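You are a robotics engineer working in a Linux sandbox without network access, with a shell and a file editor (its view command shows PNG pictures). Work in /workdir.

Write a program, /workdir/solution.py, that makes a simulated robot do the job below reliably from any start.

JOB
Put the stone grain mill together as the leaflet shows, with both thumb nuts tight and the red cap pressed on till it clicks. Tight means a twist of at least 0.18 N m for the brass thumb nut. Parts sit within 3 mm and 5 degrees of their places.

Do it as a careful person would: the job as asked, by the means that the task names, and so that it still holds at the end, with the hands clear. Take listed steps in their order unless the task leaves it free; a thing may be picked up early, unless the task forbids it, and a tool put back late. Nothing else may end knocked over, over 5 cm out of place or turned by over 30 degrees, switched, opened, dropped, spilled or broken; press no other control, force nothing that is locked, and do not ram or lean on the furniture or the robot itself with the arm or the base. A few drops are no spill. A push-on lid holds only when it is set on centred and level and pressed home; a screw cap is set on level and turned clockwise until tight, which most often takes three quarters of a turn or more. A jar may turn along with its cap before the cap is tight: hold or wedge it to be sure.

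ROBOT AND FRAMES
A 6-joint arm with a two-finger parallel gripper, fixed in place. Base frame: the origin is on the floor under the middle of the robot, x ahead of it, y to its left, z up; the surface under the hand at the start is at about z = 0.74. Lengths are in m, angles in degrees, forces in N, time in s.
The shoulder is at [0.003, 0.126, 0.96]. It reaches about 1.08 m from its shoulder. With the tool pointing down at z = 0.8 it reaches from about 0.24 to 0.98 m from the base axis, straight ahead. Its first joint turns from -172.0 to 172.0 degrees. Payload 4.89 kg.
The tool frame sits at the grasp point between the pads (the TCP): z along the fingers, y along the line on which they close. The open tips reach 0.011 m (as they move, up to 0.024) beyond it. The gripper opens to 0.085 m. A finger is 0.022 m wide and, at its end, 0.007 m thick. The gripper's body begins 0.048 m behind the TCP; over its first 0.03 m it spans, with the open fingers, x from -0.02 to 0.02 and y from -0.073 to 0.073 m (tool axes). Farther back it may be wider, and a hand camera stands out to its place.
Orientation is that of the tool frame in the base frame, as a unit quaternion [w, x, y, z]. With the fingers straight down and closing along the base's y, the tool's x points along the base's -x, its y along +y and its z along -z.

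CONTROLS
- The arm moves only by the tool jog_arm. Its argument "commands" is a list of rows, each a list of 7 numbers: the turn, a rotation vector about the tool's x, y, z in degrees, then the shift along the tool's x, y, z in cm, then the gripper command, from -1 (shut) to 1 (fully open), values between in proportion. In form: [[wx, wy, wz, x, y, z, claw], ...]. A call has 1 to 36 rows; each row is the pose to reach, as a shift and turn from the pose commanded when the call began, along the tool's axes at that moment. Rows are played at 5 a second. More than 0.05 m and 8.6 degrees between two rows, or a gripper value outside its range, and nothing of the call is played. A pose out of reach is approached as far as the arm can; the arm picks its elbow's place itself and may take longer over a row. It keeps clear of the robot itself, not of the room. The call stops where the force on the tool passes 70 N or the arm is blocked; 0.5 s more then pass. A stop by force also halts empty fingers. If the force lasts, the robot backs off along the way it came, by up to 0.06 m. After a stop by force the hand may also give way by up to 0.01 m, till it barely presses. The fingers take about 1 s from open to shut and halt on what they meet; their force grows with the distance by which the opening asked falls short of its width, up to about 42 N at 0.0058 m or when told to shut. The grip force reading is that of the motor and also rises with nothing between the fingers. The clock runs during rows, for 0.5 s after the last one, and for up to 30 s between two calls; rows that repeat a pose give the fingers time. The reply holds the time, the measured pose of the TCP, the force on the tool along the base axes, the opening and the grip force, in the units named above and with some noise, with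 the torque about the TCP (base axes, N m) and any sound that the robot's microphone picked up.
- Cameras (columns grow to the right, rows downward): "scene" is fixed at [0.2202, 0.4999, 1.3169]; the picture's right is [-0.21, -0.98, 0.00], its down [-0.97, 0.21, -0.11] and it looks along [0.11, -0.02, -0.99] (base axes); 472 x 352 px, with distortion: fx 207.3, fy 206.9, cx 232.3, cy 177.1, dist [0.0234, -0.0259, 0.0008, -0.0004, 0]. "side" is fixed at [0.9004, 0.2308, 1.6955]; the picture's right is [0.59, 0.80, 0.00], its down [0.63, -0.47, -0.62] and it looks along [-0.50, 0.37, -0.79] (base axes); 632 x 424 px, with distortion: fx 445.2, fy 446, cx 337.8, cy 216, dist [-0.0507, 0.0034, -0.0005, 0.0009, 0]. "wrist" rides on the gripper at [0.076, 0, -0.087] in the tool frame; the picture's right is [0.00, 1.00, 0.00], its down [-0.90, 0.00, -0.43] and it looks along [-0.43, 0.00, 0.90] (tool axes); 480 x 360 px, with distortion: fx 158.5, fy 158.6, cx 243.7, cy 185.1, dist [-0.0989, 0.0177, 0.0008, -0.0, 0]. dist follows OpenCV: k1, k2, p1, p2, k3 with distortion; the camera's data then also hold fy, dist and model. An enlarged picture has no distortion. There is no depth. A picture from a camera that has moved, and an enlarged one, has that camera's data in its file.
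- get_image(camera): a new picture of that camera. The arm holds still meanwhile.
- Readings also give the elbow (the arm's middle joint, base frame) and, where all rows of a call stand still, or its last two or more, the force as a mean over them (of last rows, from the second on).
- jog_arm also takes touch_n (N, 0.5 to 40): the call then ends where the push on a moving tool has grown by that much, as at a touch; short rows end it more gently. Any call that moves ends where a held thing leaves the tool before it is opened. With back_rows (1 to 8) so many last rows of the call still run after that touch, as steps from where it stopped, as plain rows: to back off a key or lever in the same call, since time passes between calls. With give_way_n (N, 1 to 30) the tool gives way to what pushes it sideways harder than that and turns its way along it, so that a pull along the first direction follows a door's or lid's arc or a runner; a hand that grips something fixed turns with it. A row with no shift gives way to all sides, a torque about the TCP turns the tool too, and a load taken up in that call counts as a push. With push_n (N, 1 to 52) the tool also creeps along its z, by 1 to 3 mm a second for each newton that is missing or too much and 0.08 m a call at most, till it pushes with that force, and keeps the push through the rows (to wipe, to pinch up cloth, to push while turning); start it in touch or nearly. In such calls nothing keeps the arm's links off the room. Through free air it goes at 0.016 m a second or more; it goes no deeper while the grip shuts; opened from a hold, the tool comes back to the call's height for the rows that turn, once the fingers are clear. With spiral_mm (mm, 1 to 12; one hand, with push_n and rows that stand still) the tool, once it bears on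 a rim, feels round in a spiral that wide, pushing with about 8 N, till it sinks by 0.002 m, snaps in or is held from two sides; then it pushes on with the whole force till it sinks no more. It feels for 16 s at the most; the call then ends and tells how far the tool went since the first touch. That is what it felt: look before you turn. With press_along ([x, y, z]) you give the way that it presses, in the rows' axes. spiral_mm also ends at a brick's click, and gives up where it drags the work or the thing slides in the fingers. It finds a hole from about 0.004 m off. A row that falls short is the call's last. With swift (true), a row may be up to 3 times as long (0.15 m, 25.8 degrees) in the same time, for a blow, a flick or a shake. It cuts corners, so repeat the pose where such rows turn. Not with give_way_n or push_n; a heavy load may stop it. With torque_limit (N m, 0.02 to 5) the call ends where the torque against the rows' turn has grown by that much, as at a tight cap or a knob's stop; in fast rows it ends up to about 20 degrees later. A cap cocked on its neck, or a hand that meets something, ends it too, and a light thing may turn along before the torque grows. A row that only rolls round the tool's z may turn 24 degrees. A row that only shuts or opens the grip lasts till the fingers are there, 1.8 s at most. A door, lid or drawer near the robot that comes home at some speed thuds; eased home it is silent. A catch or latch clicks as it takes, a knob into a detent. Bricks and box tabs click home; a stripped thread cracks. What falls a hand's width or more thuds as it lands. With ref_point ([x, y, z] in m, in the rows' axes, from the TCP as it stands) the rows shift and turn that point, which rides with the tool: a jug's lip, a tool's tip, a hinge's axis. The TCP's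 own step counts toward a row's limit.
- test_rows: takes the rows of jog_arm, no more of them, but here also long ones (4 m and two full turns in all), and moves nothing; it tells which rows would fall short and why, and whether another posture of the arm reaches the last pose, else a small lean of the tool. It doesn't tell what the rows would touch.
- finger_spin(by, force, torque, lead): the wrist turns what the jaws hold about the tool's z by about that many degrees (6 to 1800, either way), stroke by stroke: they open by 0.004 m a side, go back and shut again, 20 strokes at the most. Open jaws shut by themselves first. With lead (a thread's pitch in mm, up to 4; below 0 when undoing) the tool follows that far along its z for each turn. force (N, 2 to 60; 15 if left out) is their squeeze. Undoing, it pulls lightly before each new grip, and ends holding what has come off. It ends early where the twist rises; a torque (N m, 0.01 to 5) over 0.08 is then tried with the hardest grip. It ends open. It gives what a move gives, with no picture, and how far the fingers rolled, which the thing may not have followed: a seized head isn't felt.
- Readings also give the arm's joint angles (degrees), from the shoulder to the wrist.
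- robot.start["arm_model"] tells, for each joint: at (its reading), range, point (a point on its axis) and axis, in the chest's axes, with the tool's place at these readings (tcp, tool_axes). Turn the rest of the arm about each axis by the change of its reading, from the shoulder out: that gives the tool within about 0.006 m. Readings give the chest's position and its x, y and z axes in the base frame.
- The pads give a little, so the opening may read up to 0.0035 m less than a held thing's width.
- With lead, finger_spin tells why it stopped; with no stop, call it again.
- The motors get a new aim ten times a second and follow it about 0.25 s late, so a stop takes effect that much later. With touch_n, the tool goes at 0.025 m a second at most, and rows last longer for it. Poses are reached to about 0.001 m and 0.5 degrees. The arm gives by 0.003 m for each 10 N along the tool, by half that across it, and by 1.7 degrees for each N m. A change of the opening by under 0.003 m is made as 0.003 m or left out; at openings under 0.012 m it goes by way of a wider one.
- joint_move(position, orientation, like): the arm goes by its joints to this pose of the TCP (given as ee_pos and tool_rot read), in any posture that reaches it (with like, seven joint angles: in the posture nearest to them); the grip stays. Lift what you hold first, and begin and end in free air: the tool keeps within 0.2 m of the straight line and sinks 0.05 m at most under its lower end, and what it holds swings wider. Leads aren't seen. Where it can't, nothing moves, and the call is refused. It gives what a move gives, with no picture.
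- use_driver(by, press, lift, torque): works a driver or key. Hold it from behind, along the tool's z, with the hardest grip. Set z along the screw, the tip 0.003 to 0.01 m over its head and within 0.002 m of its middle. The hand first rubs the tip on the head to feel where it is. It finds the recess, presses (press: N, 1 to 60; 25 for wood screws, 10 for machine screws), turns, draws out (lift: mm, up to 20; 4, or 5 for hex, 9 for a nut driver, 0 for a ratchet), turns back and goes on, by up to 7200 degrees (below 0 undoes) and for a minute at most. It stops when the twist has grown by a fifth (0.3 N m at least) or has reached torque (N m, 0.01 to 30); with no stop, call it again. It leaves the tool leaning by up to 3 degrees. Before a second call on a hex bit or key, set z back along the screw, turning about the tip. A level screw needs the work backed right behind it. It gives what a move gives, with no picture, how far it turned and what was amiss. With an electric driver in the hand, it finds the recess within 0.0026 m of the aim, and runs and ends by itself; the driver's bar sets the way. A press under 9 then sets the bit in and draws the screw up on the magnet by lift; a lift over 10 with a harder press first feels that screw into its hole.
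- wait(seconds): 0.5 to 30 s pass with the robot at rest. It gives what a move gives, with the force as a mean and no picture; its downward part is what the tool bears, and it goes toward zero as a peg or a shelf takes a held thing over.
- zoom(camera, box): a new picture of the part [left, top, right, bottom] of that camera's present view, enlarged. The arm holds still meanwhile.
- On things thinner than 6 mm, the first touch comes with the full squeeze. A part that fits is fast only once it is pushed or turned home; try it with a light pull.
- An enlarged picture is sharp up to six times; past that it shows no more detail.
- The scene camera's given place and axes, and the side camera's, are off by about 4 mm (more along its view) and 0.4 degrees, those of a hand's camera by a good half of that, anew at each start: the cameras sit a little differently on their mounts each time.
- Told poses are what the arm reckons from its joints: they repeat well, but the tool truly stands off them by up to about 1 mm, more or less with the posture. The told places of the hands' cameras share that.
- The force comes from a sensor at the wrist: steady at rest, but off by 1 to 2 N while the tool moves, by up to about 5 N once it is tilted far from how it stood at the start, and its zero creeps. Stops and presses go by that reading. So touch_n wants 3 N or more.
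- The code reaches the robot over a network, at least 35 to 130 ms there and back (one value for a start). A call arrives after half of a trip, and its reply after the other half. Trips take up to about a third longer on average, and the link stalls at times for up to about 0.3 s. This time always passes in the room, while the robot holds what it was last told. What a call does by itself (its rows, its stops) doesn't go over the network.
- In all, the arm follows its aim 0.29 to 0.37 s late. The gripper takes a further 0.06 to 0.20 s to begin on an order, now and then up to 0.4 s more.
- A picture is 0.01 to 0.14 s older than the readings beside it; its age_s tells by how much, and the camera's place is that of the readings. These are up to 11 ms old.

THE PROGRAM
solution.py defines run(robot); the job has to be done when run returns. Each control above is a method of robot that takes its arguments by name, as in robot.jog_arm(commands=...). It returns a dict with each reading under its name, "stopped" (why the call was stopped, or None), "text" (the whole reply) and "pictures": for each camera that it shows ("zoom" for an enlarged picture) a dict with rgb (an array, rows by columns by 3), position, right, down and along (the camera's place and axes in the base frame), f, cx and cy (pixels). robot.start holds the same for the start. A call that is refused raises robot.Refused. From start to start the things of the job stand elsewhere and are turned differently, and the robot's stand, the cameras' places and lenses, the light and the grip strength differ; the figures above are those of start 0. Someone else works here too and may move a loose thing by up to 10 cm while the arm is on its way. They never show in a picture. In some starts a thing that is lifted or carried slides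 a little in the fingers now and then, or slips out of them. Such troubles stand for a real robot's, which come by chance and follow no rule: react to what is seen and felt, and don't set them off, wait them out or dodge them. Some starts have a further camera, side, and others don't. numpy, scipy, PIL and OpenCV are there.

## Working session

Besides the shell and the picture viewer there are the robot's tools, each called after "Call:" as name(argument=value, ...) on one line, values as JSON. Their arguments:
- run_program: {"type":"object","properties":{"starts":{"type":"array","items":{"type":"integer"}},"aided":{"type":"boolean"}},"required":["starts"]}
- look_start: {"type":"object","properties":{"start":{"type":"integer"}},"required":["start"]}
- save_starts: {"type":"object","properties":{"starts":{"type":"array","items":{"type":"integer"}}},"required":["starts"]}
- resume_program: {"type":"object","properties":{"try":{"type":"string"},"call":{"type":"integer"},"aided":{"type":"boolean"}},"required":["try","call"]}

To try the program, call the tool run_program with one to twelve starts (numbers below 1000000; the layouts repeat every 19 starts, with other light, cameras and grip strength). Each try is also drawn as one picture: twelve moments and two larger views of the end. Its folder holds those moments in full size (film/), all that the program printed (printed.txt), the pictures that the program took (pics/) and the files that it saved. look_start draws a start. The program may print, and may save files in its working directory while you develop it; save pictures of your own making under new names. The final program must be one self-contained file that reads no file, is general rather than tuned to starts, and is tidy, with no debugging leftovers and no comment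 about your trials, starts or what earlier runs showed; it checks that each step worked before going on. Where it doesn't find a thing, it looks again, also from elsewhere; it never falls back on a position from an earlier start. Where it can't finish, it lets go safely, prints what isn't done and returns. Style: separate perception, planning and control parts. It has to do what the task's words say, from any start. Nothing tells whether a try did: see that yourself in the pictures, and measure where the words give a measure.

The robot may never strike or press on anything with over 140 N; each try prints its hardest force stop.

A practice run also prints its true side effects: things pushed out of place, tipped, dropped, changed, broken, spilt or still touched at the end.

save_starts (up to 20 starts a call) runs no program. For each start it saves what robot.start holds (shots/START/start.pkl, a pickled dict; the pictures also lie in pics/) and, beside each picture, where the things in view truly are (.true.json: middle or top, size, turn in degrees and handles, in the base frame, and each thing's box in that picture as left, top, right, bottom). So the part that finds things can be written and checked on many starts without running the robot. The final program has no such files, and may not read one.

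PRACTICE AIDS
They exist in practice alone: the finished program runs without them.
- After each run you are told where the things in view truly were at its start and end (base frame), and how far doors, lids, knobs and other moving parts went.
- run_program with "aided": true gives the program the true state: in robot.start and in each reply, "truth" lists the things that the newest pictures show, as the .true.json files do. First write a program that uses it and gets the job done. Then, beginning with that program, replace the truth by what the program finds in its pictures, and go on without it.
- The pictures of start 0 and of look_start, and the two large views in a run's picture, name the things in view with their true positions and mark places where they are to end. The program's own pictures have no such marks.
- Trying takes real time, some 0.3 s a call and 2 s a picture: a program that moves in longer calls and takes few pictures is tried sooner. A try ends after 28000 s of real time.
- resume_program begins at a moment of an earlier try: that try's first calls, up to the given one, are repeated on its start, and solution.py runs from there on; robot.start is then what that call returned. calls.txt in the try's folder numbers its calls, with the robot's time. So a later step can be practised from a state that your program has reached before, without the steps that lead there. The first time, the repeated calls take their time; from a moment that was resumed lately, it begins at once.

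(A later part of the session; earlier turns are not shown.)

```bash
cd /workdir; cat src/0_head.py src/a_geometry.py src/b_shapes.py
```

```text
"""Puts the stone grain mill together, step by step as its leaflet shows."""
from collections import namedtuple
from functools import cached_property, lru_cache

import cv2
import numpy as np
from numpy.linalg import inv, norm
from scipy.ndimage import gaussian_filter1d
from scipy.spatial.transform import Rotation

# ======================================================================================
# Geometry: poses and simple solids
# ======================================================================================

MM = 1e-3
DEGREE = np.pi / 180
UP = np.array([0.0, 0.0, 1.0])
SAME = np.eye(4)


def shift(x=0.0, y=0.0, z=0.0):
    pose = np.eye(4)
    pose[:3, 3] = x, y, z
    return pose


def nudge(step):
    """The pose given by three shifts (m) and a rotation vector (rad)."""
    pose = shift(*step[:3])
    pose[:3, :3] = cv2.Rodrigues(np.array(step[3:], float))[0]
    return pose


def turn(axis, degrees):
    return nudge(np.eye(6)[3 + "xyz".index(axis)] * degrees * DEGREE)


def about(point, change):
    """A change of pose, made about the given point instead of the origin."""
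    return shift(*point) @ change @ shift(*np.negative(point))


def step_between(first, second):
    """Shift (m) and rotation vector (rad) that lead from one pose to another, in the axes of the first."""
    change = inv(first) @ second
    return np.r_[change[:3, 3], Rotation.from_matrix(change[:3, :3]).as_rotvec()]


def straight(first, last, gap, degrees=7.0):
    """Poses on the straight way from one pose to another, without the first."""
    step = step_between(first, last)
    count = int(max(norm(step[:3]) / gap, norm(step[3:]) / (degrees * DEGREE))) + 1
    return [first @ nudge(step * (index + 1) / count) for index in range(count)]


def carry(pose, points):
    """Points, given in the frame of a pose (or of a stack of poses), in the frame outside it."""
    offset = pose[:3, 3] if pose.ndim == 2 else pose[:, None, :3, 3]
    return points @ np.swapaxes(pose[..., :3, :3], -1, -2) + offset


def components(pose, points):
    """Like carry, but as separate arrays of x, y and z."""
    return (pose[:3, :3] @ points.reshape(-1, 3).T + pose[:3, 3:]).reshape(3, *points.shape[:-1])


def unit(vectors):
    return vectors / np.maximum(norm(vectors, axis=-1, keepdims=True), 1e-12)


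def heading(pose):
    return np.arctan2(pose[1, 0], pose[0, 0]) / DEGREE


def angle_between(first, second):
    return np.arccos(np.clip(unit(first) @ unit(second), -1, 1)) / DEGREE


def spaced(first, last, gap):
    """Evenly spread values from first to last, no further apart than the gap."""
    return np.linspace(first, last, int(np.ceil(norm(np.subtract(last, first)) / gap - 1e-9)) + 1)


def grid(*axes):
    return np.stack(np.meshgrid(*axes), -1).reshape(-1, len(axes))


def within_slab(starts, rays, low, high):
    """From where to where (0 to 1) each ray lies between two bounds."""
    rays = np.where(np.abs(rays) < 1e-9, 1e-9, rays)
    first, second = (low - starts) / rays, (high - starts) / rays
    return np.maximum(np.minimum(first, second), 0), np.minimum(np.maximum(first, second), 1)


class Block:
    """A box, given by its spans along x, y and z in mm."""

    def __init__(self, x, y, z, at=SAME, paint=None):
        spans = np.array([x, y, z], float) * MM
        self.at, self.paint = at @ shift(*spans.mean(axis=1)), paint
        self.back = inv(self.at)
        self.half = np.ptp(spans, axis=1) / 2

    def distance(self, points):
        over = np.abs(components(self.back, points)) - self.half[:, None]
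        return norm(np.maximum(over, 0), axis=0) + np.minimum(over.max(axis=0), 0)

    def crosses(self, starts, ends, slack):
        """Which segments go deeper into the box than the slack."""
        starts, ends = carry(self.back, starts), carry(self.back, ends)
        enter, leave = within_slab(starts, ends - starts, slack - self.half, self.half - slack)
        return np.maximum.reduce(list(enter.T)) < np.minimum.reduce(list(leave.T))

    def skin(self, gap):
        points = grid(*[spaced(-half, half, gap) for half in self.half])
        return carry(self.at, points[(np.abs(points) > self.half - 1e-9).any(axis=1)])


class Round:
    """A rod, tube or funnel along z, in mm; a radius is one value or a pair for the lower and upper end."""

    def __init__(self, z, outer, inner=0.0, at=SAME, paint=None):
        self.z = np.array(z, float) * MM
        self.outer = np.broadcast_to(outer, 2) * MM
        self.inner = np.broadcast_to(inner, 2) * MM
        self.at, self.back, self.paint = at, inv(at), paint
        self.flare = np.diff(self.outer)[0] / np.diff(self.z)[0]

    def distance(self, points):
        x, y, height = components(self.back, points)
        radius = np.sqrt(x * x + y * y)
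        across = radius - np.interp(height, self.z, self.outer)
        if self.inner.any():
            across = np.maximum(across, np.interp(height, self.z, self.inner) - radius)
        across /= np.hypot(1, self.flare)
        along = np.maximum(self.z[0] - height, height - self.z[1])
        return norm(np.maximum([across, along], 0), axis=0) + np.minimum(np.maximum(across, along), 0)

    def crosses(self, starts, ends, slack):
        """Which segments go deeper into the wall than the slack."""
        starts = carry(self.back, starts)
        rays = carry(self.back, ends) - starts
        enter, leave = within_slab(starts[:, 2], rays[:, 2], self.z[0] + slack, self.z[1] - slack)

        def beyond(share, radii):
            x, y, z = (starts + share[:, None] * rays).T
            return np.hypot(x, y) - np.interp(z, self.z, radii)

        speed = np.hypot(rays[:, 0], rays[:, 1]) + 1e-9
        nearest = -np.sum(starts[:, :2] * rays[:, :2], axis=1) / speed ** 2
        slope = np.clip(self.flare * rays[:, 2] / speed, -0.999999, 0.999999)
        deepest = nearest + beyond(nearest, (0, 0)) * slope / np.sqrt(1 - slope ** 2) / speed
        hits = (enter < leave) & (beyond(np.clip(deepest, enter, leave), self.outer) < -slack)
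        if self.inner.any():
            hits &= np.maximum(beyond(enter, self.inner), beyond(leave, self.inner)) > slack
        return hits

    def skin(self, gap):
        corners = np.c_[np.r_[self.inner[0], self.outer, self.inner[::-1]], self.z[[0, 0, 1, 1, 0]]]
        sides = zip(corners, corners[1:] if self.inner.any() else corners[1:4])
        rings = []
        for radius, height in np.vstack([spaced(first, last, gap)[:-1] for first, last in sides]):
            angles = spaced(0, 2 * np.pi, min(gap / (radius + 1e-9), np.pi / 4))[:-1]
            rings.append(np.c_[radius * np.cos(angles), radius * np.sin(angles), np.full(len(angles), height)])
        return carry(self.at, np.vstack(rings))


def strut(first, last, width, thick):
    """A block between two points (mm) that lie in the y-z plane or, with the same y, in the x-z plane."""
    along = np.subtract(last, first, dtype=float)
    across = np.array([1.0, 0, 0] if along[1] else [0, 1.0, 0])
    at = shift(*np.multiply(first, MM))
    at[:3, :3] = np.c_[across, np.cross(unit(along), across), unit(along)]
    return Block((-width / 2, width / 2), (-thick / 2, thick / 2), (0, norm(along)), at)


class Body:
    """Solids that move as one."""

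    def __init__(self, solids):
        self.solids = solids
        corners = np.vstack([solid.skin(1.0) for solid in solids])
        self.low, self.high = corners.min(axis=0), corners.max(axis=0)
        self.middle = (self.low + self.high) / 2
        self.radius = norm(corners - self.middle, axis=1).max()

    @lru_cache(maxsize=200)
    def skin(self, gap):
        points = np.vstack([solid.skin(gap) for solid in self.solids])
        return points[self.distance(points) > -0.5 * MM]

    def distance(self, points, matters=0.03, pose=SAME):
        """Distance to the body at a pose, negative inside; beyond `matters` only a lower bound."""
        local = components(inv(pose), points).reshape(3, -1)
        result = norm(np.maximum(np.maximum(self.low[:, None] - local, local - self.high[:, None]), 0), axis=0)
        near = result < matters
        if near.any():
            close = local[:, near].T
            result[near] = np.min([solid.distance(close) for solid in self.solids], axis=0)
        return result.reshape(points.shape[:-1])

    def hides(self, points, eye):
        """Which of the points the body hides from the eye."""
        rays = unit(eye - points)
        near = norm(np.cross(self.middle - points, rays), axis=1) < self.radius
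        hidden = np.zeros(len(points), bool)
        if near.any():
            starts, ends = points[near] + 1.2 * MM * rays[near], eye - 25 * MM * rays[near]
            hidden[near] = np.any([solid.crosses(starts, ends, 0.2 * MM) for solid in self.solids], axis=0)
        return hidden


# ======================================================================================
# Shapes, in mm: the hand, the workplace, and the mill's parts as they stand when fitted
# ======================================================================================

OPEN = 85 * MM
PAD_HALF_WIDTH = 11 * MM
CAMERA_IN_HAND = np.array([76, 0, -87]) * MM
LENS = shift(*CAMERA_IN_HAND) @ turn("y", -25.5)


def tip_reach(width):
    """How far the fingertips reach beyond the TCP at an opening; they swing on links."""
    return np.sqrt((57.5 * MM) ** 2 - (width / 2 - 5.7 * MM) ** 2) - 33 * MM


@lru_cache(maxsize=60)
def _hand(width):
    gap, tip = width / 2, tip_reach(width * MM) / MM
    solids = []
    for side in (1, -1):
        joint, knuckle = (0, side * (gap + 25.5), tip - 51), (0, side * (55 + width / 7.5), -66)
        solids += [Block((-11, 11), (side * gap, side * (gap + 7.5)), (tip - 37.5, tip)),
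                   Block((-8, 8), (side * gap, side * (gap + 14)), (tip - 37.5, tip - 7)),
                   strut((0, side * (gap + 8), tip - 33), joint, 17, 13),
                   strut((0, side * (gap + 7.5), tip - 40), (0, side * 13, -80), 39, 12),
                   strut(joint, knuckle, 27, 14), strut(knuckle, (0, side * 30, -84), 27, 16)]
    return Body(solids + [Block((-20, 20), (-40, 40), (-100, -55)), Round((-100, -78), (38, 26)),
                          Round((-200, -100), 40), Block((-46, -20), (-15, 15), (-125, -80)),
                          strut((37, 0, -122), (72, 0, -104), 14, 12), Block((-13, 13), (-13, 13), (-26, -1), LENS)])


def hand_body(width):
    """The gripper and its camera in the tool frame, at an opening."""
    return _hand(int(np.clip(round(width / MM), 0, 85)))


def circle(radius, z, x=0.0, y=0.0, arc=(0, 360), at=SAME):
    """Points and tangents along a round edge."""
    count = int(np.clip((arc[1] - arc[0]) * DEGREE * radius / 1.5, 20, 90))
    angles = np.linspace(*arc, count, endpoint=False) * DEGREE
    cos, sin, zero = np.cos(angles), np.sin(angles), np.zeros(count)
    points = carry(at, np.c_[x + radius * cos, y + radius * sin, z + zero] * MM)
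    return points, np.c_[-sin, cos, zero] @ at[:3, :3].T


def line(first, last, at=SAME):
    """Points and tangents along a straight edge."""
    first, last = carry(at, np.array([first, last]) * MM)
    count = int(np.clip(norm(last - first) / (1.5 * MM), 6, 30))
    shares = (np.arange(count)[:, None] + 1) / (count + 1)
    return first + shares * (last - first), np.tile(unit(last - first), (count, 1))


def rectangle(x, y, z, corner=0.0, at=SAME):
    """The four straight edges of a rectangle, short of its rounded corners."""
    return ([line((x[0] + corner, side, z), (x[1] - corner, side, z), at) for side in y] +
            [line((side, y[0] + corner, z), (side, y[1] - corner, z), at) for side in x])


def square(half, z):
    return rectangle((-half, half), (-half, half), z)


def lying(height, roll=90):
    """The rest of a part that is rolled over, its origin that high above the ground."""
    return shift(z=height * MM) @ turn("x", roll)


class Model:
    """A shape: its solids, the edges that show in pictures, and the round solids whose flanks show.

    It looks the same after a turn by `period` degrees about its z (0: after any turn) and, if it is `reversible`,
    upside down. `rests` are the poses in which it may stand or lie; the edges of its `underside` show only from below.
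    """

    def __init__(self, name, solids, edges, flanks=(), period=360, rests=(SAME,), underside=(), reversible=False):
        self.name, self.body, self.edges, self.underside = name, Body(solids), edges, underside
        self.flanks, self.period, self.rests = [solids[index] for index in flanks], period, rests
        self.height, self.reversible = self.body.high[2], reversible
        self.flip = about(self.body.middle, turn("x", 180))

    @cached_property
    def dabs(self):
        """(paint, points) pairs that cover the painted solids."""
        return [(solid.paint, solid.skin(self.body.radius / 9)) for solid in self.body.solids if solid.paint]

    def edges_from(self, eye):
        """All edge points and tangents as they lie for an eye at the given place."""
        edges = [*self.edges, *(self.underside if eye[2] < 0 else ())]
        for solid in self.flanks:
            x, y, z = carry(solid.back, eye)
            cosine = (solid.outer[0] + solid.flare * (z - solid.z[0])) / (np.hypot(x, y) + 1e-9)
            for side in (-1, 1) if abs(cosine) < 0.7 else ():
                angle = np.arctan2(y, x) + side * np.arccos(cosine)
                ends = np.c_[solid.outer * np.cos(angle), solid.outer * np.sin(angle), solid.z]
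                edges.append(line(*ends / MM, solid.at))
        return np.vstack([edge[0] for edge in edges]), np.vstack([edge[1] for edge in edges])

    def turned(self, pose, step=10):
        """All poses in which the shape lies just as in the given one."""
        return [pose @ way_up @ turn("z", angle) for way_up in ((SAME, self.flip) if self.reversible else (SAME,))
                for angle in range(0, 360, self.period or step)]


def turned_part(name, z, outer, inner, bevel, paint, neck=0):
    """A tube with bevelled ends, which may stand on a narrower neck."""
    foot, top = z
    solids = [Round((foot, top - bevel), outer, inner, paint=paint),
              Round((top - bevel, top), (outer, outer - bevel), (inner, inner + bevel), paint=paint)]
    edges = [circle(outer - bevel, top), circle(outer, top - bevel), circle(inner + bevel, top),
             circle(outer, foot + bevel)]
    underside, rests = [circle(outer - bevel, foot), circle(inner + bevel, 0)], [SAME, lying(outer)]
    if neck:
        solids.append(Round((0, foot), neck, inner, paint=paint))
        edges.append(circle(neck, bevel))
        underside += [circle(neck - bevel, 0), circle(neck, foot)]
        rests.append(lying(top, 180))
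    return Model(name, solids, edges, range(0, len(solids), 2), 0, rests, underside, reversible=not neck)


TABLE_HEIGHT = 0.74
POSTS = (68, -68)
PLATE, SHOULDER, POST_TOP = 61, 121, 198
KNOB_AXIS = shift(z=18.5 * MM) @ turn("x", 90)
CRANK_KNOB = shift(89 * MM)
SHEET = turn("x", 60)

BOARD = Model("board", [Block((-419, 419), (-169, 169), (-12, -2), paint="board")],
              rectangle((-419, 419), (-169, 169), 0), period=180)
LEAFLET = Model("leaflet",
                [Block((-210, 210), (0, 297), (-4, 0), SHEET, "paper"), Block((-210, 210), (0, 195), (-4, 0))],
                rectangle((-210, 210), (0, 297), 0, at=SHEET))
# The table top, and the space beside and behind the board that is left to other things.
TABLE = Model("table", [Block((-900, 900), (-200, 460), (-60, -13)), Block((-900, 900), (450, 500), (0, 900)),
                        Block((-900, -500), (-200, 460), (-11, 110)), Block((520, 900), (-200, 460), (-11, 70)),
                        Block((-900, -280), (240, 460), (-11, 110))], [])
CORRIDOR = Model("way of the flour catcher", [Block((-65, 65), (-200, -70), (0, 100))], [])
HOLDER = Model("holder", [Block((-27, 163), (-28, 28), (0, 20), paint="beech")],
               [*rectangle((-27, 163), (-28, 28), 20, 3), circle(7.8, 20), circle(12, 20, 56.2)])
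STAND = Model(
    "stand",
    [*[Round(z, radius, at=shift(x * MM)) for x in POSTS
       for z, radius in (((PLATE, SHOULDER), 8.9), ((SHOULDER, POST_TOP - 1), 4))],
     Block((-85, 85), (-70, 70), (46, PLATE), paint="beech"), Block((-85, 85), (-70, 70), (0, 6.4)),
     Block((-83, -35.1), (-68.2, 68.2), (0, 46)), Block((35.1, 83), (-68.2, 68.2), (0, 46)),
     Block((-36, 36), (19, 68.2), (0, 46)), Round((PLATE, PLATE + 3.5), 53.9, 50.3),
     Block((-10, 10), (30.5, 36), (PLATE, PLATE + 4)), Block((-10, 10), (-36, -30.5), (PLATE, PLATE + 4))],
    [*rectangle((-85, 85), (-70, 70), PLATE, 6), circle(10.3, PLATE), circle(53.9, PLATE), circle(50.3, PLATE),
     circle(3.9, PLATE, 22, -31.55), circle(3.9, PLATE, -22, -31.55),
     *[circle(radius, z, x) for x in POSTS for radius, z in ((8.9, SHOULDER), (3, POST_TOP))],
     *[line((x, -68.2, 6.4), (x, -68.2, 46)) for x in (35.1, -35.1)],
     *[line((-35, -70, z), (35, -70, z)) for z in (6.4, 46)]],
    flanks=range(4))
DRAWER = Model(
    "flour catcher",
    [Round((53.6, 62), 9.2, at=KNOB_AXIS, paint="brass"), Round((43, 53.6), 5, at=KNOB_AXIS),
     Block((-33.7, 33.7), (-43.2, 43.2), (0, 3), paint="beech"),
     *[Block((side * 30.3, side * 33.7), (-43.2, 43.2), (0, 36)) for side in (1, -1)],
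     *[Block((-33.7, 33.7), (side * 39.8, side * 43.2), (0, 36)) for side in (1, -1)]],
    [*rectangle((-33.7, 33.7), (-43.2, 43.2), 36, 3), *rectangle((-30.3, 30.3), (-39.8, 39.8), 36, 1),
     *rectangle((-33.7, 33.7), (-43.2, 43.2), 0, 3), circle(9.2, 53.6, at=KNOB_AXIS), circle(9.2, 61.4, at=KNOB_AXIS)],
    flanks=(0, 1))
BUSH = turned_part("bronze bush", (14, 26), 14, 7.2, 1, "bronze", neck=9.9)
BED = Model(
    "bed stone",
    [Round((0, 20), 29.8, 14.6, paint="stone"), *[Round((0, 20), 5.8, at=turn("z", angle) @ shift(30 * MM))
                                                  for side in (0, 180) for angle in range(side - 48, side + 49, 12)]],
    [circle(14.6, 20), *[edge for z in (0, 20) for side in (1, -1) for edge in
                         (circle(35.8, z, arc=(side * 90 + 36, side * 90 + 144)),
                          line((-19, side * 29.8, z), (19, side * 29.8, z)))]],
    period=180)
SPINDLE = Model(
    "spindle",
    [Round((159, 167), 3.5), Round((0, 26), 7), Block((-4.9, 4.9), (-4.9, 4.9), (26, 159), paint="mirror")],
    [circle(2.7, 168), circle(3.5, 167.2), *square(4, 159), *square(4.9, 158), *square(4.9, 27.6),
     circle(6, 27), circle(7, 26), circle(7, 1),
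     *[line((x, y, z), (x, y, z + 64)) for x in (4.85, -4.85) for y in (4.85, -4.85) for z in (29, 93)]],
    flanks=(0, 1), period=90, rests=(SAME, lying(7, 91), lying(7, 70), lying(62, 110)))
RING = turned_part("white ring", (0, 9), 12.5, 7.3, 0.8, "white")
RUNNER = Model("runner stone", [Round((0, 18), 35.8, 5.2, paint="stone"), Round((18, 32.3), 14.4, 5.2, paint="steel")],
               [circle(35.8, 18), circle(35.8, 0), circle(14.4, 32.3), *square(5.15, 32.3),
                circle(3.8, 18, 19.4), circle(3.8, 18, -19.4)], flanks=(0, 1), period=180)
CASING = Model("casing", [Round((0, 58), 49, 40.5, paint="beech")],
               [circle(48.9, 56.4), circle(40.3, 56.6), circle(48.9, 1.5)],
               flanks=(0,), period=0, rests=(SAME, lying(49)), underside=[circle(40.3, 1.4)], reversible=True)
HOPPER = Model("hopper",
               [Round((35, 52.3), 49, 48, paint="copper"), Round((9, 35), (22, 49), (21, 48), paint="copper"),
                Round((6, 8.5), 48.9, 21), Round((0, 6), 40, 38)],
               [circle(49.05, 51.8), circle(48.3, 36.3), circle(49.05, 31.6), circle(49.1, 9), circle(20.7, 7)],
               flanks=(0,), period=0, rests=(SAME, lying(49)))
SLEEVE = turned_part("sleeve", (0, 50), 8.9, 4.3, 0.8, "black")
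BRIDGE = Model("bridge bar", [Block((-83, 83), (-14, 14), (0, 12), paint="walnut")],
               [*rectangle((-83, 83), (-14, 14), 11.5, 4), *rectangle((-83, 83), (-14, 14), 0.5, 4),
                *[circle(4.75, 11.6, x) for x in POSTS], circle(8.5, 11.6)], period=180)
NUT = turned_part("thumb nut", (4, 15), 13.8, 4.2, 0.85, "brass", neck=10)
CRANK = Model(
    "crank",
    [Round((0, 28), 11.4, 5.2, paint="black"), Round((27, 34), (7, 12.6), at=CRANK_KNOB),
     Round((34, 62), 12.6, at=CRANK_KNOB, paint="beech"), Round((62, 69.5), (12.6, 7), at=CRANK_KNOB, paint="beech"),
     Block((9, 99.4), (-7.85, 7.85), (21.2, 26.9), paint="black")],
    [circle(11.4, 0), circle(11.4, 27.8, arc=(40, 320)), *square(5.2, 27.8), *square(5.2, 0),
     circle(7, 69.4, 89), circle(12.6, 62, 89),
     *[line((13, y, z), (97, y, z)) for y in (7.85, -7.85) for z in (21.2, 26.9)],
     *[line((99.4, -6, z), (99.4, 6, z)) for z in (21.2, 26.9)]],
    flanks=range(4), rests=(SAME, lying(11.1, 87.4), lying(11.1, -87.4)))
CAP = Model("red cap", [Round((0, 13), 12, paint="red"), Round((13, 15.1), (12, 10), paint="red")],
            [circle(12, 13), circle(10, 15.1), circle(12, 0.8)], flanks=(0,), period=0,
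            rests=(SAME, lying(12), lying(15, 180)), underside=[circle(11.2, 0), circle(3.8, 0)])
```

```bash
cd /workdir; cat src/c_vision.py src/d_search.py
```

```text
# ======================================================================================
# Perception: fitting a shape's edges to pictures
# ======================================================================================

class Camera:
    """What all views share: the camera's true place relative to its told place, and the colour of the board."""

    SPREAD = np.array([3 * MM] * 3 + [0.3 * DEGREE] * 3)

    def __init__(self):
        self.correction = SAME
        self.board_colour = np.array([165.0, 140.0, 105.0])


def tint(colours):
    """Brightness, redness and yellowness, as logarithms."""
    return (np.log(colours + 8) @ np.array([[1 / 3, 1, 0], [1 / 3, -1, 1], [1 / 3, 0, -1]])).astype(np.float32)


def camera_pose(picture):
    pose = shift(*picture["position"])
    pose[:3, :3] = Rotation.from_matrix(np.c_[picture["right"], picture["down"], picture["along"]]).as_matrix()
    return pose


class View:
    """One undistorted picture, the place it was taken from, and the (body, pose) pairs that the arm held before it."""

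    def __init__(self, picture, camera, blockers=()):
        self.told, self.camera, self.blockers = camera_pose(picture), camera, list(blockers)
        self.lens = np.array([[picture["f"], 0, picture["cx"]],
                              [0, picture.get("fy", picture["f"]), picture["cy"]], [0, 0, 1]])
        self.rgb = picture["rgb"].astype(np.float32)

    @property
    def pose(self):
        return self.told @ self.camera.correction

    @property
    def eye(self):
        return self.pose[:3, 3]

    @cached_property
    def slopes(self):
        """The picture's structure tensor (xx, xy, yy), as contrast per pixel."""
        smooth = cv2.GaussianBlur(self.rgb, (0, 0), 0.9)
        level = cv2.GaussianBlur(self.rgb.mean(axis=2), (0, 0), 2.5)[..., None] + 25
        dx, dy = (cv2.Sobel(smooth, cv2.CV_32F, *order, scale=1 / 8) / level for order in ((1, 0), (0, 1)))
        return np.dstack([(dx * dx).sum(axis=2), (dx * dy).sum(axis=2), (dy * dy).sum(axis=2)])

    @cached_property
    def _tints(self):
        return tint(cv2.GaussianBlur(self.rgb, (0, 0), 1.2))

    def tints(self, pixels=None):
        """The tints of the picture, or of some pixels in it, relative to the board's."""
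        return (self._tints if pixels is None else self.sample(pixels, self._tints)) - tint(self.camera.board_colour)

    def pixels(self, points, pose=None):
        local = carry(inv(self.pose if pose is None else pose), points) @ self.lens.T
        return local[..., :2] / np.maximum(local[..., 2:], 1e-3)

    def scale(self, point):
        """Pixels to the metre at a point."""
        return self.lens[0, 0] / max(carry(inv(self.pose), point)[2], 0.02)

    def sample(self, pixels, image=None):
        flat = pixels.reshape(len(pixels), -1, 2).astype(np.float32)
        values = cv2.remap(self.rgb if image is None else image, flat, None, cv2.INTER_LINEAR,
                           borderMode=cv2.BORDER_REPLICATE)
        return values.reshape(*pixels.shape[:-1], -1)

    def shows(self, points, blockers=()):
        """Which points are in the picture and not hidden."""
        pixels = self.pixels(points)
        shown = ((pixels >= 3) & (pixels < np.array(self.rgb.shape[1::-1]) - 4)).all(axis=-1)
        for body, pose in [*blockers, *self.blockers]:
            if shown.any():
                back = inv(pose)
                shown[shown] = ~body.hides(carry(back, points[shown]), carry(back, self.eye))
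        return shown


def edge_likeness(tensor, normal):
    """From 0 to 1: how plainly a structure tensor shows an edge with the given normal."""
    x, y = normal[..., 0], normal[..., 1]
    across = tensor[..., 0] * x * x + 2 * tensor[..., 1] * x * y + tensor[..., 2] * y * y
    contrast = np.sqrt(np.maximum(across - 3 * (tensor[..., 0] + tensor[..., 2] - across), 0))
    return contrast / (contrast + 0.05)


class Sighting:
    """The edge points of a model that one view should show, and where it does show them."""

    def __init__(self, view, model, pose, others=()):
        points, tangents = model.edges_from(carry(inv(pose), view.eye))
        shown = view.shows(carry(pose, points), [(model.body, pose), *others])
        self.view, self.points, self.tangents = view, points[shown], tangents[shown]
        self.found = self.normals = self.weights = None
        self.scale = view.scale(carry(pose, self.points.mean(axis=0) if shown.any() else model.body.middle))

    def __len__(self):
        return len(self.points)

    def expected(self, pose):
        pixels = self.view.pixels(carry(pose, self.points))
        along = unit(self.view.pixels(carry(pose, self.points + 0.1 * MM * self.tangents)) - pixels)
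        return pixels, np.c_[-along[:, 1], along[:, 0]]

    def slide(self, pose, reach):
        """Match the outline as a whole, moved about the picture by up to `reach` metres."""
        pixels, normals = self.expected(pose)
        span = reach * self.scale
        moves = grid(*[spaced(-span, span, max(1.0, span / 24))] * 2)
        some = slice(None, None, len(self) // 250 + 1)
        tensors = self.view.sample(pixels[some, None] + moves, self.view.slopes)
        scores = edge_likeness(tensors, normals[some, None]).mean(axis=0)
        best = moves[np.argmax(scores * (1 - 0.15 * np.sum(moves ** 2, axis=1) / span ** 2))]
        self.found, self.normals, self.weights = pixels + best, normals, np.ones(len(self))

    def seek(self, pose, span):
        """Match each point with the plainest edge within about `span` pixels across it."""
        pixels, normals = self.expected(pose)
        across = np.arange(-np.ceil(span) - 4, np.ceil(span) + 4.1, 0.5)
        width = np.clip(0.5 * MM * self.scale, 1, 3)
        along = np.linspace(-width, width, 5)[:, None, None] * np.c_[normals[:, 1], -normals[:, 0]]
        lines = pixels[:, None] + across[:, None] * normals[:, None]
        profiles = np.mean([self.view.sample(lines + offset[:, None]) for offset in along], axis=0)
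        contrast = norm(gaussian_filter1d(profiles, 1.6, axis=1, order=1), axis=2) * 2
        contrast /= profiles.mean(axis=(1, 2))[:, None] + 25
        peaks = (contrast >= np.roll(contrast, 1, 1)) & (contrast > np.roll(contrast, -1, 1))
        peaks &= np.abs(across) < span + 1.5
        best = np.argmax(peaks * np.sqrt(contrast) * np.exp(-0.5 * (across / span) ** 2), axis=1)
        rows = np.arange(len(self))
        left, middle, right = (contrast[rows, np.clip(best + k, 0, len(across) - 1)] for k in (-1, 0, 1))
        offsets = across[best] + 0.25 * (right - left) / np.maximum(2 * middle - left - right, 1e-9)
        self.weights = peaks[rows, best] * middle ** 2 / (middle ** 2 + 0.04 ** 2)
        self.found, self.normals = pixels + np.where(self.weights > 0, offsets, 0)[:, None] * normals, normals

    def misses(self, pose, seen_from=None):
        return np.sum((self.view.pixels(carry(pose, self.points), seen_from) - self.found) * self.normals, axis=1)

    def apart(self, first, second):
        """How far apart, in metres, the outlines of two poses lie in the picture."""
        pixels, normals = self.expected(first)
        return np.sqrt(np.mean(np.sum((self.expected(second)[0] - pixels) * normals, axis=1) ** 2)) / self.scale

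    def common_errors(self):
        """How the misses change with errors that the whole outline shares: two small shifts and a swelling."""
        offsets = self.found - self.found.mean(axis=0)
        swelling = np.sum(offsets * self.normals, axis=1) / norm(offsets, axis=1).mean()
        return np.vstack([0.08 * self.normals.T, 0.15 * swelling]) * MM * self.scale

    def support(self, pose):
        """For each point, from 0 to 1: how well the picture bears it out."""
        pixels, normals = self.expected(pose)
        across = np.array([-1, -0.5, 0, 0.5, 1])[:, None] * max(0.7, 0.3 * MM * self.scale)
        tensors = self.view.sample(pixels[:, None] + across * normals[:, None], self.view.slopes)
        return edge_likeness(tensors, normals[:, None]).max(axis=1)


def leeway(x, y, z, roll, pitch, yaw):
    """How far a pose may be off: three shifts in mm and three turns in degrees."""
    return np.array([x * MM, y * MM, z * MM, roll * DEGREE, pitch * DEGREE, yaw * DEGREE]) + 1e-7


def adjust(sightings, pose, belief, spread, pivot, tolerance, camera):
    """Weighted least squares for a pose, and for the camera's correction if a camera is given."""
    probes = [nudge(step) for step in np.eye(6) * 1e-5]
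    spread = np.r_[spread, camera.SPREAD] if camera else spread
    for _ in range(3):
        frame = pose @ pivot
        strayed = step_between(belief @ pivot, frame)
        if camera:
            strayed = np.r_[strayed, step_between(SAME, camera.correction)]
        matrix, vector = np.diag(spread ** -2.0), -strayed / spread ** 2
        for sighting in sightings:
            misses = sighting.misses(pose)
            moved = [sighting.misses(frame @ probe @ inv(pivot)) for probe in probes]
            if camera:
                moved += [sighting.misses(pose, sighting.view.pose @ probe) for probe in probes]
            slopes, common = (np.array(moved) - misses) / 1e-5, sighting.common_errors()
            weights = sighting.weights / (1 + (misses / tolerance) ** 2) ** 2 * min(1, 60 / len(sighting)) / 0.5 ** 2
            shared = np.linalg.solve((common * weights) @ common.T + np.eye(3), common * weights)
            gains = slopes * weights - (slopes * weights) @ common.T @ shared
            matrix += gains @ slopes.T
            vector -= gains @ misses
        step = np.linalg.solve(matrix, vector)
        pose = frame @ nudge(step[:6]) @ inv(pivot)
        if camera:
            camera.correction = camera.correction @ nudge(step[6:])
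    return pose


def fit(model, pose, views, spread, reach=0.0, pivot=SAME, others=(), camera=None, belief=None):
    """The pose near the given one that best explains the views, and its support from 0 to 1.

    The pose strays from the belief (by default the given pose) by about `spread`, in the frame `pivot` of the model.
    The outline is first sought within `reach` metres. `others` are (body, pose) pairs that may hide it.
    The support is NaN where the views show too little of the model.
    """
    belief = pose if belief is None else belief

    def sight():
        return [seen for seen in (Sighting(view, model, pose, others) for view in views) if len(seen) >= 12]

    if reach:
        sightings = sight()
        for sighting in sightings:
            sighting.slide(pose, reach)
        pose = adjust(sightings, pose, belief, spread, pivot, 50.0, camera)
    sightings = sight()
    if not sightings:
        return pose, np.nan
    for span in (4.0, 3.0, 2.0, 1.5, 1.5):
        for sighting in sightings:
            sighting.seek(pose, span)
        pose = adjust(sightings, pose, belief, spread, pivot, span, camera)
    return pose, float(np.concatenate([sighting.support(pose) for sighting in sightings]).mean())


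# ======================================================================================
# Perception: searching pictures for shapes that rest on level ground
# ======================================================================================

# Middle and spread of brightness, redness and yellowness, as in View.tints.
PAINTS = {
    "beech": ((-0.2, 0.12, 0.15), (0.25, 0.055, 0.08)),
    "black": ((-0.88, -0.06, -0.17), (0.25, 0.06, 0.08)),
    "board": ((0.0, 0.0, 0.0), (0.25, 0.05, 0.06)),
    "brass": ((-0.4, 0.12, 0.49), (0.35, 0.09, 0.13)),
    "bronze": ((-0.5, 0.2, 0.31), (0.35, 0.07, 0.11)),
    "copper": ((-0.85, 0.46, 0.1), (0.3, 0.16, 0.1)),
    "mirror": ((-0.3, 0.05, 0.0), (0.4, 0.1, 0.13)),
    "paper": ((0.05, -0.09, -0.17), (0.25, 0.05, 0.04)),
    "red": ((-0.55, 0.69, -0.08), (0.25, 0.16, 0.07)),
    "steel": ((0.0, -0.1, -0.19), (0.35, 0.06, 0.07)),
    "stone": ((-0.03, -0.09, -0.17), (0.25, 0.04, 0.045)),
    "walnut": ((-0.75, 0.19, 0.02), (0.2, 0.07, 0.08)),
    "white": ((0.28, -0.11, -0.17), (0.14, 0.04, 0.04)),
}


def paint_likeness(tints, paint):
    middle, spread = np.array(PAINTS[paint], np.float32)
    return 1 / (1 + (np.sum(((tints - middle) / spread) ** 2, axis=-1) / 6) ** 2)


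def paint_support(model, pose, views, others=()):
    """From 0 to 1: how well the views show the model's paints where the pose puts them."""
    likeness = [np.zeros(1)]
    for paint, points in model.dabs:
        points = carry(pose, points)
        for view in views:
            shown = points[view.shows(points, [(model.body, pose), *others])]
            if len(shown):
                likeness.append(paint_likeness(view.tints(view.pixels(shown)), paint))
    return np.concatenate(likeness).mean()


@lru_cache(maxsize=None)
def outline_from_above(model, rest):
    """Points and directions of the edges that show from above when a model lies in one of its rests."""
    pose = model.rests[rest]
    points, tangents = model.edges_from(carry(inv(pose), 10 * UP))
    eyes = carry(inv(pose), np.array([[1, 0, 3], [0, 1, 3], [-1, 0, 3], [0, -1, 3]]))
    tangents = tangents @ pose[:3, :3].T
    shown = (np.sum([model.body.hides(points, eye) for eye in eyes], axis=0) <= 1) & (np.abs(tangents[:, 2]) < 0.9)
    some = np.flatnonzero(shown)[::shown.sum() // 100 + 1]
    return carry(pose, points[some]), np.arctan2(tangents[some, 1], tangents[some, 0])


@lru_cache(maxsize=None)
def paints_from_above(model, rest):
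    """(paint, point) pairs on the faces that show from above when a model lies in one of its rests."""
    pose, dabs = model.rests[rest], []
    up = pose[2, :3]
    for solid in model.body.solids:
        if solid.paint in PAINTS:
            points = solid.skin(max(1.5 * MM, model.body.radius / 30))
            points = points[~model.body.hides(points, 10 * up) & (solid.distance(points + MM * up) > 0.5 * MM)]
            for aside in np.vstack([pose[:2, :3], -pose[:2, :3]]) * 1.2 * MM:
                points = points[solid.crosses(points + aside + 0.01 * up, points + aside - 0.01 * up, 0)]
            some = np.random.default_rng(0).permutation(carry(pose, points))[:20]
            dabs += [(solid.paint, point) for point in some]
    return dabs


class Evidence:
    """Maps, over one view, of edges that run in given level directions and of paints."""

    DIRECTIONS = 8

    def __init__(self, view, blur):
        self.view, self.maps, self.blur = view, {}, blur
        rows, columns = view.rgb.shape[:2]
        self.pixels = grid(np.arange(columns), np.arange(rows)).reshape(rows, columns, 2).astype(np.float32)
        coarse = self.pixels[3::6, 3::6]
        rays = np.dstack([coarse, np.ones(coarse.shape[:2])]).reshape(-1, 3) @ inv(view.lens).T
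        clear = view.shows(carry(view.pose, 0.25 * rays)).reshape(coarse.shape[:2]).astype(np.float32)
        self.maps["seen"] = cv2.resize(cv2.erode(clear, np.ones((3, 3))), (columns, rows))
        self.tints = view.tints()

    def __getitem__(self, key):
        if key not in self.maps:
            likeness = paint_likeness(self.tints, key) if key in PAINTS else self._edges(key)
            self.maps[key] = likeness.astype(np.float32) * self.maps["seen"]
        return self.maps[key]

    def _edges(self, direction):
        angle = direction * np.pi / self.DIRECTIONS
        vanishing = self.view.lens @ self.view.pose[:3, :3].T @ [np.cos(angle), np.sin(angle), 0]
        along = unit(vanishing[:2] - self.pixels * vanishing[2])
        likeness = edge_likeness(self.view.slopes, along[..., ::-1] * [-1, 1])
        return cv2.dilate(likeness.astype(np.float32), np.ones((self.blur, self.blur)))


class Mosaic:
    """The evidence of several views, laid over each other on level grids above a patch of ground."""

    def __init__(self, views, low, high, ground, cell=2 * MM):
        self.low, self.ground, self.cell, self.layers = np.array(low), ground, cell, {}
        self.size = np.ceil((np.array(high) - low) / cell).astype(int)
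        blurs = [cell * view.lens[0, 0] / (view.eye[2] - ground) for view in views]
        self.evidence = [Evidence(view, 2 * max(1, round(blur / 2)) + 1) for view, blur in zip(views, blurs)]

    def _total(self, key, level):
        corner = shift(*self.low, self.ground + 2 * self.cell * level)
        total = np.zeros(self.size[::-1], np.float32)
        for evidence in self.evidence:
            onto = evidence.view.lens @ (inv(evidence.view.pose) @ corner)[:3, [0, 1, 3]] * [self.cell, self.cell, 1]
            total += cv2.warpPerspective(evidence[key], onto, tuple(self.size), flags=cv2.WARP_INVERSE_MAP | 1)
        return total

    def _layer(self, key, height):
        level = round(height / (2 * self.cell))
        if ("seen", level) not in self.layers:
            self.layers["seen", level] = self._total("seen", level) + 0.3
        if (key, level) not in self.layers:
            self.layers[key, level] = (self._total(key, level) + 0.05) / self.layers["seen", level]
        return self.layers[key, level]

    def _mean(self, keys, points):
        """For each cell, the mean evidence at the points as they lie around it."""
        total = np.zeros(self.size[::-1], np.float32)
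        for key, point in zip(keys, points):
            x, y = np.clip(np.round(point[:2] / self.cell).astype(int), 1 - self.size, self.size - 1)
            total[max(-y, 0):self.size[1] - max(y, 0), max(-x, 0):self.size[0] - max(x, 0)] += \
                self._layer(key, point[2])[max(y, 0):self.size[1] + min(y, 0), max(x, 0):self.size[0] + min(x, 0)]
        return total / len(points) if len(points) else total + 1

    def likely_poses(self, model, rest, count, yaws=None, lift=0.0):
        """The poses in which a model in one of its rests, `lift` above the ground, agrees best with the evidence."""
        points, angles = outline_from_above(model, rest)
        dabs = paints_from_above(model, rest)
        middle = points.mean(axis=0) * [1, 1, 0]
        period = model.period if np.allclose(np.abs(model.rests[rest][2, 2]), 1) else 360
        gap = min(1.8 * self.cell / norm((points - middle)[:, :2], axis=1).max() / DEGREE, 10)
        peaks = []
        for yaw in spaced(*(yaws or (0, period)), gap):
            pose = turn("z", yaw) @ shift(*lift * UP - middle)
            directions = np.round((angles / np.pi + yaw / 180) * Evidence.DIRECTIONS).astype(int) % Evidence.DIRECTIONS
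            scores = self._mean(directions, carry(pose, points))
            scores *= self._mean([paint for paint, _ in dabs], [carry(pose, point) for _, point in dabs]) + 0.1
            for _ in range(count):
                _, score, _, cell = cv2.minMaxLoc(scores)
                cv2.circle(scores, cell, 5, 0, -1)
                peaks.append((score, shift(*self.low + self.cell * np.array(cell), self.ground) @ pose))
        poses = []
        for _, pose in sorted(peaks, key=lambda peak: -peak[0]):
            placed = carry(pose, points)
            twins = [other @ turn("z", angle) for other in poses for angle in range(0, 360, period or 360)]
            if all(norm(placed - carry(twin, points), axis=1).mean() > 6 * self.cell for twin in twins):
                poses.append(pose)
                if len(poses) == count:
                    break
        return [pose @ model.rests[rest] for pose in poses]
```

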